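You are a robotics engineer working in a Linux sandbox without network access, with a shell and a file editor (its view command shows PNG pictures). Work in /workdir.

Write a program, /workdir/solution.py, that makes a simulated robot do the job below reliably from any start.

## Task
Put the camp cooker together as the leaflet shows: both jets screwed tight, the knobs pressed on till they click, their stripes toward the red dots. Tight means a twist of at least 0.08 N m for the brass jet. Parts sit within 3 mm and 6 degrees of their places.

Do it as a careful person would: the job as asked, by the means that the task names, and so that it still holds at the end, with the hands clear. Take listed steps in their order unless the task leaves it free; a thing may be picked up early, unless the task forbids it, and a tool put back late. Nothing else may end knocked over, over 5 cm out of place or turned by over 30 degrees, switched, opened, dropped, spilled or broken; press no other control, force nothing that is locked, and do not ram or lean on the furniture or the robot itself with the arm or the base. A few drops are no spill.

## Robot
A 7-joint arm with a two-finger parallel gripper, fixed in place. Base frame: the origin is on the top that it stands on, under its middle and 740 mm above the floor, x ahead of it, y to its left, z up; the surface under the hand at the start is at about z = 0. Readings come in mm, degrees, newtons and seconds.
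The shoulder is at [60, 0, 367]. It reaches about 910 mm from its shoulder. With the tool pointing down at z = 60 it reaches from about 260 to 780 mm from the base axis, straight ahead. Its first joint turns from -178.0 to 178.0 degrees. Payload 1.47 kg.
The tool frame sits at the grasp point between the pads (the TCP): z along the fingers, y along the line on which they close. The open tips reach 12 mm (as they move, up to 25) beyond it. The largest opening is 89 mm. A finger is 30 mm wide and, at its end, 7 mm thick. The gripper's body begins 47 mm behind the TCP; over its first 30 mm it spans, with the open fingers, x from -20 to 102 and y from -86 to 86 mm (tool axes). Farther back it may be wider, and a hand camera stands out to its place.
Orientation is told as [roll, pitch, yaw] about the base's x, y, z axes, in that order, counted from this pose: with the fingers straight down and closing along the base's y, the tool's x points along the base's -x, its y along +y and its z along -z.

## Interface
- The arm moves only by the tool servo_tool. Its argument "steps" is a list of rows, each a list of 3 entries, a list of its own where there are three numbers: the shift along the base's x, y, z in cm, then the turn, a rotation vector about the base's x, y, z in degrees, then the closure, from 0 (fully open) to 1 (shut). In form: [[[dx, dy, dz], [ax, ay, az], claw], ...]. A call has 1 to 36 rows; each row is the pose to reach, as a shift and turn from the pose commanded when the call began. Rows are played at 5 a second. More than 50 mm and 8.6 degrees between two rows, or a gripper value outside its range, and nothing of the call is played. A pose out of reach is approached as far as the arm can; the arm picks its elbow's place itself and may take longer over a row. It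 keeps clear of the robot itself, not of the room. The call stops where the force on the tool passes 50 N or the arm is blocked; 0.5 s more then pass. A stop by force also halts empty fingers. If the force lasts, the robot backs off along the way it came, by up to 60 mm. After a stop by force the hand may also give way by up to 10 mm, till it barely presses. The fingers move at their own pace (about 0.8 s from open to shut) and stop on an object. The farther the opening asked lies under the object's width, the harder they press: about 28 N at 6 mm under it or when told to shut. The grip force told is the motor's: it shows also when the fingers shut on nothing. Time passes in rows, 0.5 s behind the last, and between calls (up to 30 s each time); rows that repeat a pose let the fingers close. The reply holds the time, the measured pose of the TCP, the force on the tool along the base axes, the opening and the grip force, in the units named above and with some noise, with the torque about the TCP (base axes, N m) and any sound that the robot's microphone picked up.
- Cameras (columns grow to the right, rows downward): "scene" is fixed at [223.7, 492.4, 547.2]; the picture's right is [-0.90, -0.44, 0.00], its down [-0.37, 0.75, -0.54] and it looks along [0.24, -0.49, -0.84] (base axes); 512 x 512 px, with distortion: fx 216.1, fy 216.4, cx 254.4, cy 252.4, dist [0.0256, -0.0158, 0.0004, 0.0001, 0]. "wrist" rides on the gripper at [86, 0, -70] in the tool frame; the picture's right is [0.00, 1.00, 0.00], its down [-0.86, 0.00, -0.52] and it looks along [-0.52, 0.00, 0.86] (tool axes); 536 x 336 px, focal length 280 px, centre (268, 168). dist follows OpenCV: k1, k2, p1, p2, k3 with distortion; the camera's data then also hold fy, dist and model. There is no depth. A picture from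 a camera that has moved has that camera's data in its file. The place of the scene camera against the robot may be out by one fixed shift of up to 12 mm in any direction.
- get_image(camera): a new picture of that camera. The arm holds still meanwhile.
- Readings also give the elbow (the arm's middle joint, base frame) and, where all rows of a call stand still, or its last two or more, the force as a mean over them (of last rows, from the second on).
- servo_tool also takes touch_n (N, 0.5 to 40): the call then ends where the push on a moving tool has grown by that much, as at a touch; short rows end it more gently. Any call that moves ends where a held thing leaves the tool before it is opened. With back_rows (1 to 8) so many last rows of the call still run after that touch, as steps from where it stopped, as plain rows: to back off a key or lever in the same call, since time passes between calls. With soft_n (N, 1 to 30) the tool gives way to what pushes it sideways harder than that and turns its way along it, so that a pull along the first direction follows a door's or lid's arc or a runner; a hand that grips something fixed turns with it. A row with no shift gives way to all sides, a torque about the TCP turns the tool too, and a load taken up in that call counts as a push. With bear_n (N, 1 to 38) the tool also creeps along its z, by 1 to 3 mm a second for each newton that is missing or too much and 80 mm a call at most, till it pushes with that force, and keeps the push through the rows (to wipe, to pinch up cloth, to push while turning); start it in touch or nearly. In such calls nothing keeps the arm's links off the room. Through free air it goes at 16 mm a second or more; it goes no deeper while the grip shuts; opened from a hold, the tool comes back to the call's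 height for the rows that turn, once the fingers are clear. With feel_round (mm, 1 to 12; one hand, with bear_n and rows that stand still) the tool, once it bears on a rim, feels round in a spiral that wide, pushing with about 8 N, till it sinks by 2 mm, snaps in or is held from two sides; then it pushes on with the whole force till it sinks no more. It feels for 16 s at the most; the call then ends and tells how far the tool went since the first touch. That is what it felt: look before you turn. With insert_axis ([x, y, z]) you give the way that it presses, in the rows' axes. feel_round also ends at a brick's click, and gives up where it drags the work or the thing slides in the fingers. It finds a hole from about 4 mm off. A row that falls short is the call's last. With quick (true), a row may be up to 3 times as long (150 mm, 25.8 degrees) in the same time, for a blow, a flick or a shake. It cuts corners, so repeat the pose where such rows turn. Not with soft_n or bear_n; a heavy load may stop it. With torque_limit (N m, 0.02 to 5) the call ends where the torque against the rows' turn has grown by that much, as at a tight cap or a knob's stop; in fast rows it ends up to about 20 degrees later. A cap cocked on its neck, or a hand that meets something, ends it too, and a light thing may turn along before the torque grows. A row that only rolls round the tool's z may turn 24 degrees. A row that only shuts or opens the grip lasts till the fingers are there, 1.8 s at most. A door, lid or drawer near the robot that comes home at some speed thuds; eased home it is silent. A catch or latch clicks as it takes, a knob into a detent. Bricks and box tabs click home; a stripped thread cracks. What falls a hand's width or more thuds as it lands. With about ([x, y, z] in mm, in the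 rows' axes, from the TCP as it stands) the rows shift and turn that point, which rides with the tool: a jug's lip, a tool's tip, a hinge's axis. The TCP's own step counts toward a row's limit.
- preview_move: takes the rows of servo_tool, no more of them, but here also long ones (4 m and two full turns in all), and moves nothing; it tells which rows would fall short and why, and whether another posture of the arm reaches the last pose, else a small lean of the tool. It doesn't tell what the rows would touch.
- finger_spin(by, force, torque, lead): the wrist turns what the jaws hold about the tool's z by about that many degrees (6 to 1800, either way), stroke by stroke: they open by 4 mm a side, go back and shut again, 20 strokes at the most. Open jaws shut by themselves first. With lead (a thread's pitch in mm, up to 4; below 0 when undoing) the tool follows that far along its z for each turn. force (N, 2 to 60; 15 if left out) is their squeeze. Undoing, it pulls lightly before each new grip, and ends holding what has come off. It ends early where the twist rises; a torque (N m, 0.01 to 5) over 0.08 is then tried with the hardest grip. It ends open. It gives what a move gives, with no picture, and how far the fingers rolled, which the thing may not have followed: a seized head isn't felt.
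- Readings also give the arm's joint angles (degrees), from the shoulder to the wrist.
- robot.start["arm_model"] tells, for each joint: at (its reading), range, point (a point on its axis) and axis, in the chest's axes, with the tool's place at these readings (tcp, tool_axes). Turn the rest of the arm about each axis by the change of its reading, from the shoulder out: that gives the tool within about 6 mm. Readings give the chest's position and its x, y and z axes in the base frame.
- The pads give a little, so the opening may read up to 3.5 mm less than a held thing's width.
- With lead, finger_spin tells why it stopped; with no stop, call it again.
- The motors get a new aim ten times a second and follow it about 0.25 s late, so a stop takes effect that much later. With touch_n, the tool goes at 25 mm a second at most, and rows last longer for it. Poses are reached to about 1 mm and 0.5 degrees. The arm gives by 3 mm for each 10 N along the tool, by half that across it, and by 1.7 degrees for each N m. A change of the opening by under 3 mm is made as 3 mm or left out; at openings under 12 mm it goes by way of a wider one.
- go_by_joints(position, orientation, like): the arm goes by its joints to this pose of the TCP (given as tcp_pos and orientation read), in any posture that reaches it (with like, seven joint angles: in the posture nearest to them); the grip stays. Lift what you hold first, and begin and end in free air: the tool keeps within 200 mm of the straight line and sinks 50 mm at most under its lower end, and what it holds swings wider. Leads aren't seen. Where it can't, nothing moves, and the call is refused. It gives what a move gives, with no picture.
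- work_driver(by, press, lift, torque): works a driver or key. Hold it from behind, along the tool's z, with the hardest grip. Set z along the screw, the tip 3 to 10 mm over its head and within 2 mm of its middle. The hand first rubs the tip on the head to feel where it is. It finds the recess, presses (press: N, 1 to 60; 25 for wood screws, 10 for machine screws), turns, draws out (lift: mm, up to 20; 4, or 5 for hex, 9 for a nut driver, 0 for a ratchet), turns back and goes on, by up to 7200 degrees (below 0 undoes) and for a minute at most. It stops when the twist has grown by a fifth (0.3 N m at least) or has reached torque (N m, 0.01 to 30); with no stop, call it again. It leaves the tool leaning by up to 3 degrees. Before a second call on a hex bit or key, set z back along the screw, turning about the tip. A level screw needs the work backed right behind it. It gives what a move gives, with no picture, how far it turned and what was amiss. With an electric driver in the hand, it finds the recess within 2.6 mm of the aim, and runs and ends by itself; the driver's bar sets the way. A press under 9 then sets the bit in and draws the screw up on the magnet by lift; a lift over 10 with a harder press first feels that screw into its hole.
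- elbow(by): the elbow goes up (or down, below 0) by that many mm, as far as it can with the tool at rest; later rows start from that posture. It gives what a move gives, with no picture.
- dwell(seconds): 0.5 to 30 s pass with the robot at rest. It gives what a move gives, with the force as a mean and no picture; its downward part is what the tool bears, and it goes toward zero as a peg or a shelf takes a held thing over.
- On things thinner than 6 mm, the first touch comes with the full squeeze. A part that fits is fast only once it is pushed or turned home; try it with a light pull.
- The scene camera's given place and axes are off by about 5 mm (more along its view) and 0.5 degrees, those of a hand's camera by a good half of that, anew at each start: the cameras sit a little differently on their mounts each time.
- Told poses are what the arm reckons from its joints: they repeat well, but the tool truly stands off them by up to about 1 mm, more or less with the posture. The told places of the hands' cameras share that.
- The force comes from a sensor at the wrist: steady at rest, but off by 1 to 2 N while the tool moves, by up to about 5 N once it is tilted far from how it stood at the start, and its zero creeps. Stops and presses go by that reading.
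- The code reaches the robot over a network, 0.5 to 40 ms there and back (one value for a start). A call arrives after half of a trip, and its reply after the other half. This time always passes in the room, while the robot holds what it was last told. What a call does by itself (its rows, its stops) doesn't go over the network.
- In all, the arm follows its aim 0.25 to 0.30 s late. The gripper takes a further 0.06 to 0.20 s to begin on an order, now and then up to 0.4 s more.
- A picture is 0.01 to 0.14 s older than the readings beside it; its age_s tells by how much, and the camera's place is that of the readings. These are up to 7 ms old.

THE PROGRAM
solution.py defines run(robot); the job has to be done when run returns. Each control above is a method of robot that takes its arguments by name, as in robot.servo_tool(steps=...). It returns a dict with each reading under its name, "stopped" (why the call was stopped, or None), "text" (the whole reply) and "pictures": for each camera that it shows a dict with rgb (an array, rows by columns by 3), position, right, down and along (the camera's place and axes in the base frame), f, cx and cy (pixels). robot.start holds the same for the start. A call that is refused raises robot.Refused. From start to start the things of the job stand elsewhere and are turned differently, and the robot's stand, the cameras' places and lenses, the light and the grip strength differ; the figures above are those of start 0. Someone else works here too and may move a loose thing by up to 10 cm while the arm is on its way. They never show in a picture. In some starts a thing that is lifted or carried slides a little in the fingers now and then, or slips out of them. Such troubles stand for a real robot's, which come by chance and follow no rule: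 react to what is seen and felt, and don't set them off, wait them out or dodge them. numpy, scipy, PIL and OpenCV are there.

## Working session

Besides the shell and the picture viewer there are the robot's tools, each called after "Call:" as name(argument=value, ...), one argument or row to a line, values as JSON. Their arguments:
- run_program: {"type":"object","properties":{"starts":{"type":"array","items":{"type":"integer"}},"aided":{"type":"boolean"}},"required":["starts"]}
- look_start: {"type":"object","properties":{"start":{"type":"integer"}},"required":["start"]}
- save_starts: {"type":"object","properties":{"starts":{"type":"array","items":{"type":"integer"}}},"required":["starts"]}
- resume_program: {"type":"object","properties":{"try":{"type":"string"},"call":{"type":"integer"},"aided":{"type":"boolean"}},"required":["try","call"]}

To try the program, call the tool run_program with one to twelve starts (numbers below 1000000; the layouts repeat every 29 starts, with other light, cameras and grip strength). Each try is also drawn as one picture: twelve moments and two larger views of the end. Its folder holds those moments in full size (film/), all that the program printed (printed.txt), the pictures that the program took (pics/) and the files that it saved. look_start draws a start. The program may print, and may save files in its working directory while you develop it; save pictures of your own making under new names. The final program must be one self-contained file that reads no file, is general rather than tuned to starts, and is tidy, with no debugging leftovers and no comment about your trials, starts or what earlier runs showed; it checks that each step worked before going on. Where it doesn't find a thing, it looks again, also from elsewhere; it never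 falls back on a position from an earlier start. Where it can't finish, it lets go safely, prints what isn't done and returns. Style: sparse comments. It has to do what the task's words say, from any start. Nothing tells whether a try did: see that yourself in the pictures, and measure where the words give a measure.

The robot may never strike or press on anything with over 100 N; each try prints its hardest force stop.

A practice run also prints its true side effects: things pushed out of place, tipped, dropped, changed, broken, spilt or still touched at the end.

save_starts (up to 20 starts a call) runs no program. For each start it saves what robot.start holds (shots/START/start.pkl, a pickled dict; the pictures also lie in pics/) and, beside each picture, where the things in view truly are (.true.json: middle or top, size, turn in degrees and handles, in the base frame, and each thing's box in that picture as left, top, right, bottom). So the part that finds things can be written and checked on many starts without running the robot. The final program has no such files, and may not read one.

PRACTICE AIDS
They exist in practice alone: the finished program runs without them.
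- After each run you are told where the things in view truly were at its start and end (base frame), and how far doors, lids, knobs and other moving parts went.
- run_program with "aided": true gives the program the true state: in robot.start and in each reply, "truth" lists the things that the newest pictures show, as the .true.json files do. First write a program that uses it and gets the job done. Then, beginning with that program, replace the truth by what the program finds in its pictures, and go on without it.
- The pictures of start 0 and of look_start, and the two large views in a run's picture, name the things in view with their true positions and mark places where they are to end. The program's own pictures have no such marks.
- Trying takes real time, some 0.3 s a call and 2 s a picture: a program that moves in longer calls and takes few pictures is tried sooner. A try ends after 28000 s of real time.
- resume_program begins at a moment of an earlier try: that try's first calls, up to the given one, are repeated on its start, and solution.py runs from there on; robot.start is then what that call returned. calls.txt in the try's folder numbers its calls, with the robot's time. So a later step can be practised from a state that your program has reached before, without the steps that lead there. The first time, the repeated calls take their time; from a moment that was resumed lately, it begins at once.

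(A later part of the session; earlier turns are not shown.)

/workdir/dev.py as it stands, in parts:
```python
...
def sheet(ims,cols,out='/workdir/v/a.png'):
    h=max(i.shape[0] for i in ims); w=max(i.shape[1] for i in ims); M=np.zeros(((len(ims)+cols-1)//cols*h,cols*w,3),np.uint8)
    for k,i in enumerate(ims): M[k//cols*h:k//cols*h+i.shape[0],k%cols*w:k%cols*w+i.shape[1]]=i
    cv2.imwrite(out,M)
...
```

View /workdir/runs/084_start26/film.png

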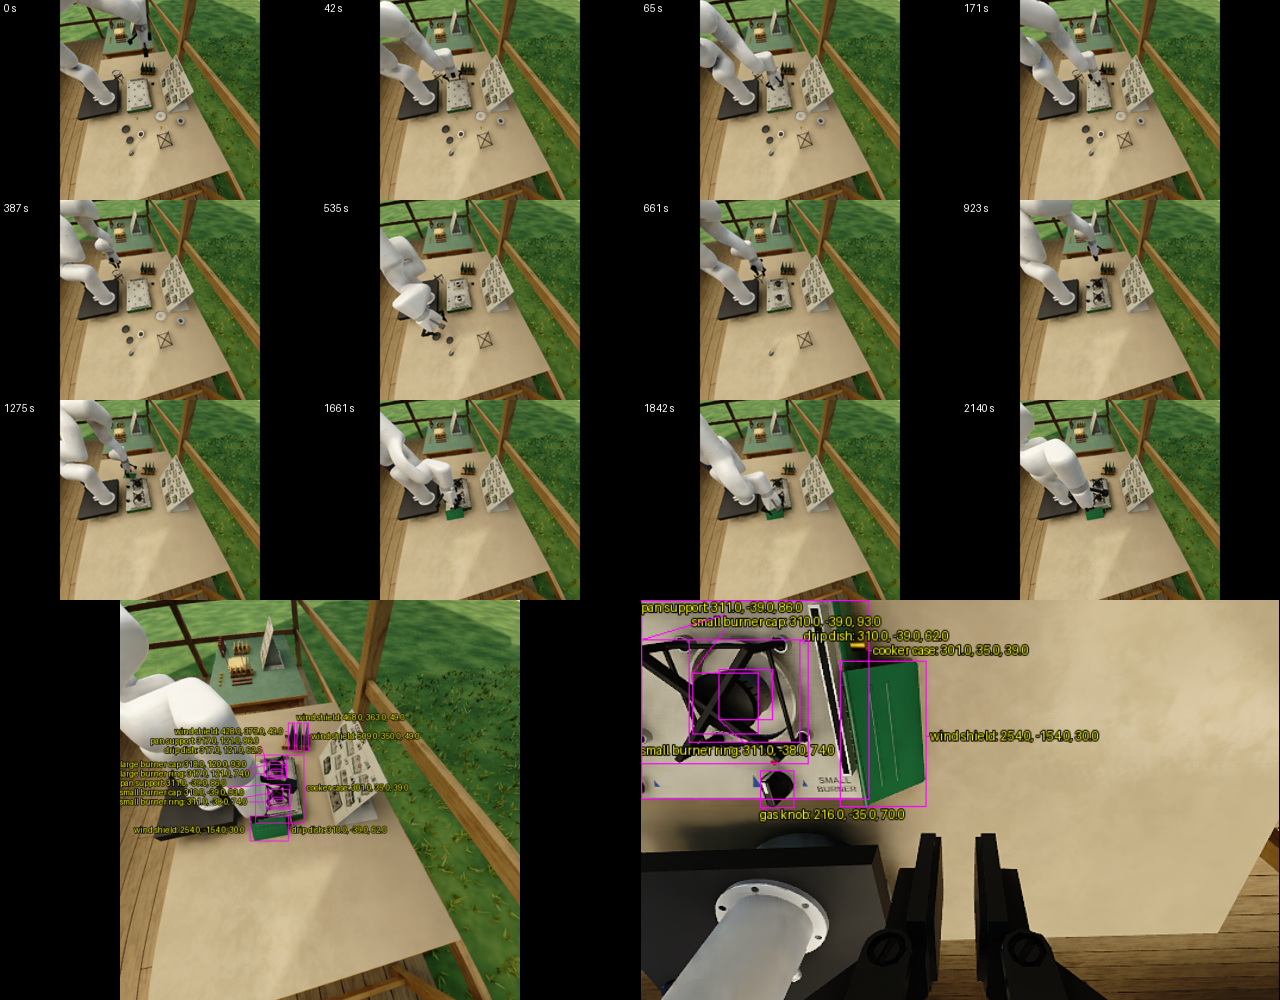

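```bash
cd /workdir && cat > show2.py <<'E'
import dev,cv2,sys,numpy as np
cols,k,r=int(sys.argv[1]),float(sys.argv[2]),sys.argv[3]; ims=[]
for c in sys.argv[4].split(','):
    im=cv2.imread(f'runs/{r}/pics/{int(c):03d}_wrist.png'); im=(255*(im/255)**.8).astype(np.uint8); im=cv2.resize(im,None,fx=k,fy=k,interpolation=cv2.INTER_AREA if k<1 else cv2.INTER_CUBIC); cv2.putText(im,c,(4,14),0,.5,(0,0,255),1); ims.append(im)
dev.sheet(ims,cols)
E
python3 show2.py 4 0.72 084_start26 411,417,422,428,433,444,475,483,486,562,573,578,614,625,643,652,657,684,693,698; awk '$1>=385 && $1<=560 {printf "%s:%s:%s ", $1,$2,substr($4,1,3)}' runs/084_start26/calls.txt
```

```text
385:808.3:ser 386:808.3:get 387:811.1:ser 388:811.1:get 389:816.8:ser 390:818.1:ser 391:818.1:get 392:837.4:ser 393:838.5:go_ 394:839.2:ser 395:842.4:ser 396:842.4:get 397:843.8:ser 398:845.9:ser 399:847.1:ser 400:847.8:ser 401:847.8:get 402:848.8:ser 403:853.6:ser 404:854.6:go_ 405:855.3:ser 406:857.3:ser 407:857.3:get 408:858.5:ser 409:876.4:ser 410:878.6:ser 411:879.5:ser 412:897.2:ser 413:899.2:ser 414:899.9:ser 415:900.7:ser 416:901.4:ser 417:902.3:ser 418:903.0:ser 419:903.7:ser 420:904.5:ser 421:905.2:ser 422:906.0:ser 423:906.7:ser 424:907.4:ser 425:908.2:ser 426:909.7:ser 427:911.3:ser 428:912.2:ser 429:913.4:ser 430:916.4:ser 431:917.6:go_ 432:918.3:ser 433:921.2:ser 434:922.2:go_ 435:923.0:ser 436:923.0:get 437:927.7:ser 438:928.7:go_ 439:929.4:ser 440:930.3:ser 441:934.9:ser 442:936.0:ser 443:936.8:ser 444:936.8:get 445:938.3:ser 446:945.2:ser 447:945.2:get 448:946.1:ser 449:949.9:ser 450:950.8:ser 451:951.8:ser 452:954.5:ser 453:955.3:ser 454:956.2:ser 455:957.8:ser 456:958.5:ser 457:959.5:ser 458:960.9:ser 459:961.6:ser 460:962.6:ser 461:963.6:ser 462:964.4:ser 463:965.3:ser 464:966.6:ser 465:967.5:ser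 466:968.4:ser 467:971.7:ser 468:972.5:ser 469:973.4:ser 470:975.7:ser 471:976.5:ser 472:977.4:ser 473:979.1:ser 474:979.9:ser 475:980.8:ser 476:982.5:ser 477:983.3:ser 478:984.2:ser 479:985.5:ser 480:986.2:ser 481:987.1:ser 482:989.7:ser 483:990.5:ser 484:991.4:ser 485:992.7:ser 486:993.4:ser 487:994.4:ser 488:997.5:ser 489:998.5:ser 490:999.5:ser 491:1000.2:ser 492:1001.2:ser 493:1003.0:ser 494:1003.7:ser 495:1004.7:ser 496:1006.9:ser 497:1007.9:ser 498:1009.0:ser 499:1009.7:ser 500:1010.7:ser 501:1012.7:ser 502:1013.6:ser 503:1014.9:ser 504:1015.9:ser 505:1017.0:ser 506:1017.7:ser 507:1022.7:ser 508:1023.9:ser 509:1025.4:ser 510:1026.3:ser 511:1027.6:ser 512:1028.8:ser 513:1030.1:ser 514:1031.7:ser 515:1035.7:ser 516:1036.8:go_ 517:1037.5:ser 518:1038.9:ser 519:1040.0:go_ 520:1040.7:ser 521:1040.7:get 522:1044.5:ser 523:1045.7:go_ 524:1046.4:ser 525:1048.2:ser 526:1049.2:go_ 527:1049.9:ser 528:1049.9:get 529:1052.8:ser 530:1053.8:go_ 531:1054.5:ser 532:1054.5:get 533:1059.8:ser 534:1061.2:ser 535:1061.2:get 536:1075.9:ser 537:1075.9:get 538:1079.8:ser 539:1080.8:go_ 540:1081.6:ser 541:1083.1:ser 542:1084.0:go_ 543:1084.7:ser 544:1084.7:get 545:1087.5:ser 546:1087.6:get 547:1093.2:ser 548:1094.5:ser 549:1094.5:get 550:1113.1:ser 551:1115.9:ser 552:1117.4:ser 553:1118.5:ser 554:1120.3:ser 555:1121.3:ser 556:1122.9:ser 557:1123.7:ser 558:1125.4:ser 559:1130.9:ser 560:1131.8:go_ 
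```

View /workdir/v/a.png

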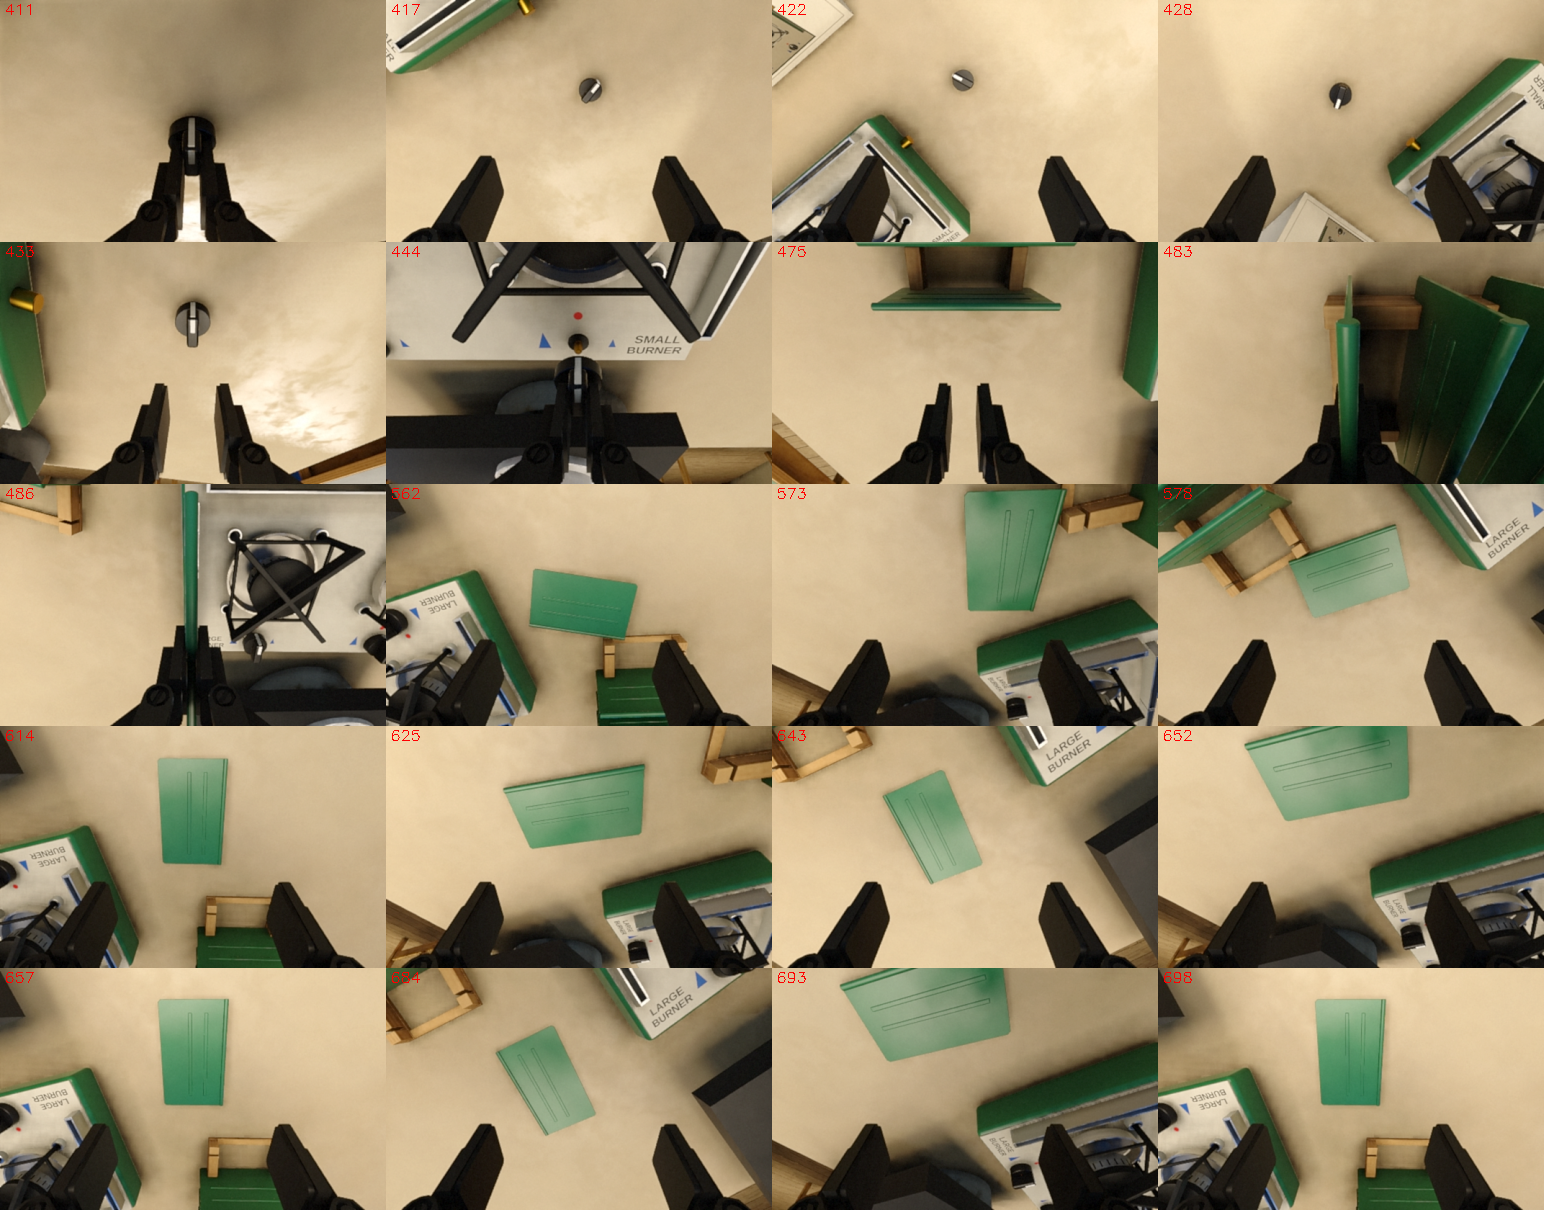

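```bash
cd /workdir && wc -l src/*.py && cat build.sh reg.sh resume.sh
```

```text
  258 src/a_arm.py
  157 src/b_view.py
   95 src/c_shapes.py
   61 src/d_case.py
  119 src/e_parts.py
  116 src/f_find.py
  149 src/f_stray.py
  183 src/g_room.py
  107 src/g_stray.py
  655 src/h_job.py
 1900 total
#!/bin/bash
# usage: build.sh [extra.py]  -> solution.py
cd /workdir; cat src/[a-z]_*.py $1 > solution.py; python3 -c "import solution"
#!/bin/bash
cd /workdir; (cat dbg.py verdict.py; echo "_J['lines']=10")>/tmp/x.py; ./build.sh /tmp/x.py
#!/bin/bash
# resume.sh RUN DONE [extra.py]: builds solution.py that goes on from the step DONE of RUN; prints the call number
python3 - "$1" "$2" <<'P'
import json,sys
S=json.load(open(f'/workdir/runs/{sys.argv[1]}/snap.json')); n=min(int(k) for k,v in S.items() if v['done']==int(sys.argv[2]))
open('/tmp/r.py','w').write(open('/workdir/dbg.py').read()+'\n_restore(%r)\n_J["n"]=%d\n'%(S[str(n)],n)); print('call',n)
P
[ -n "$3" ] && cat "$3" >> /tmp/r.py
/workdir/build.sh /tmp/r.py
```

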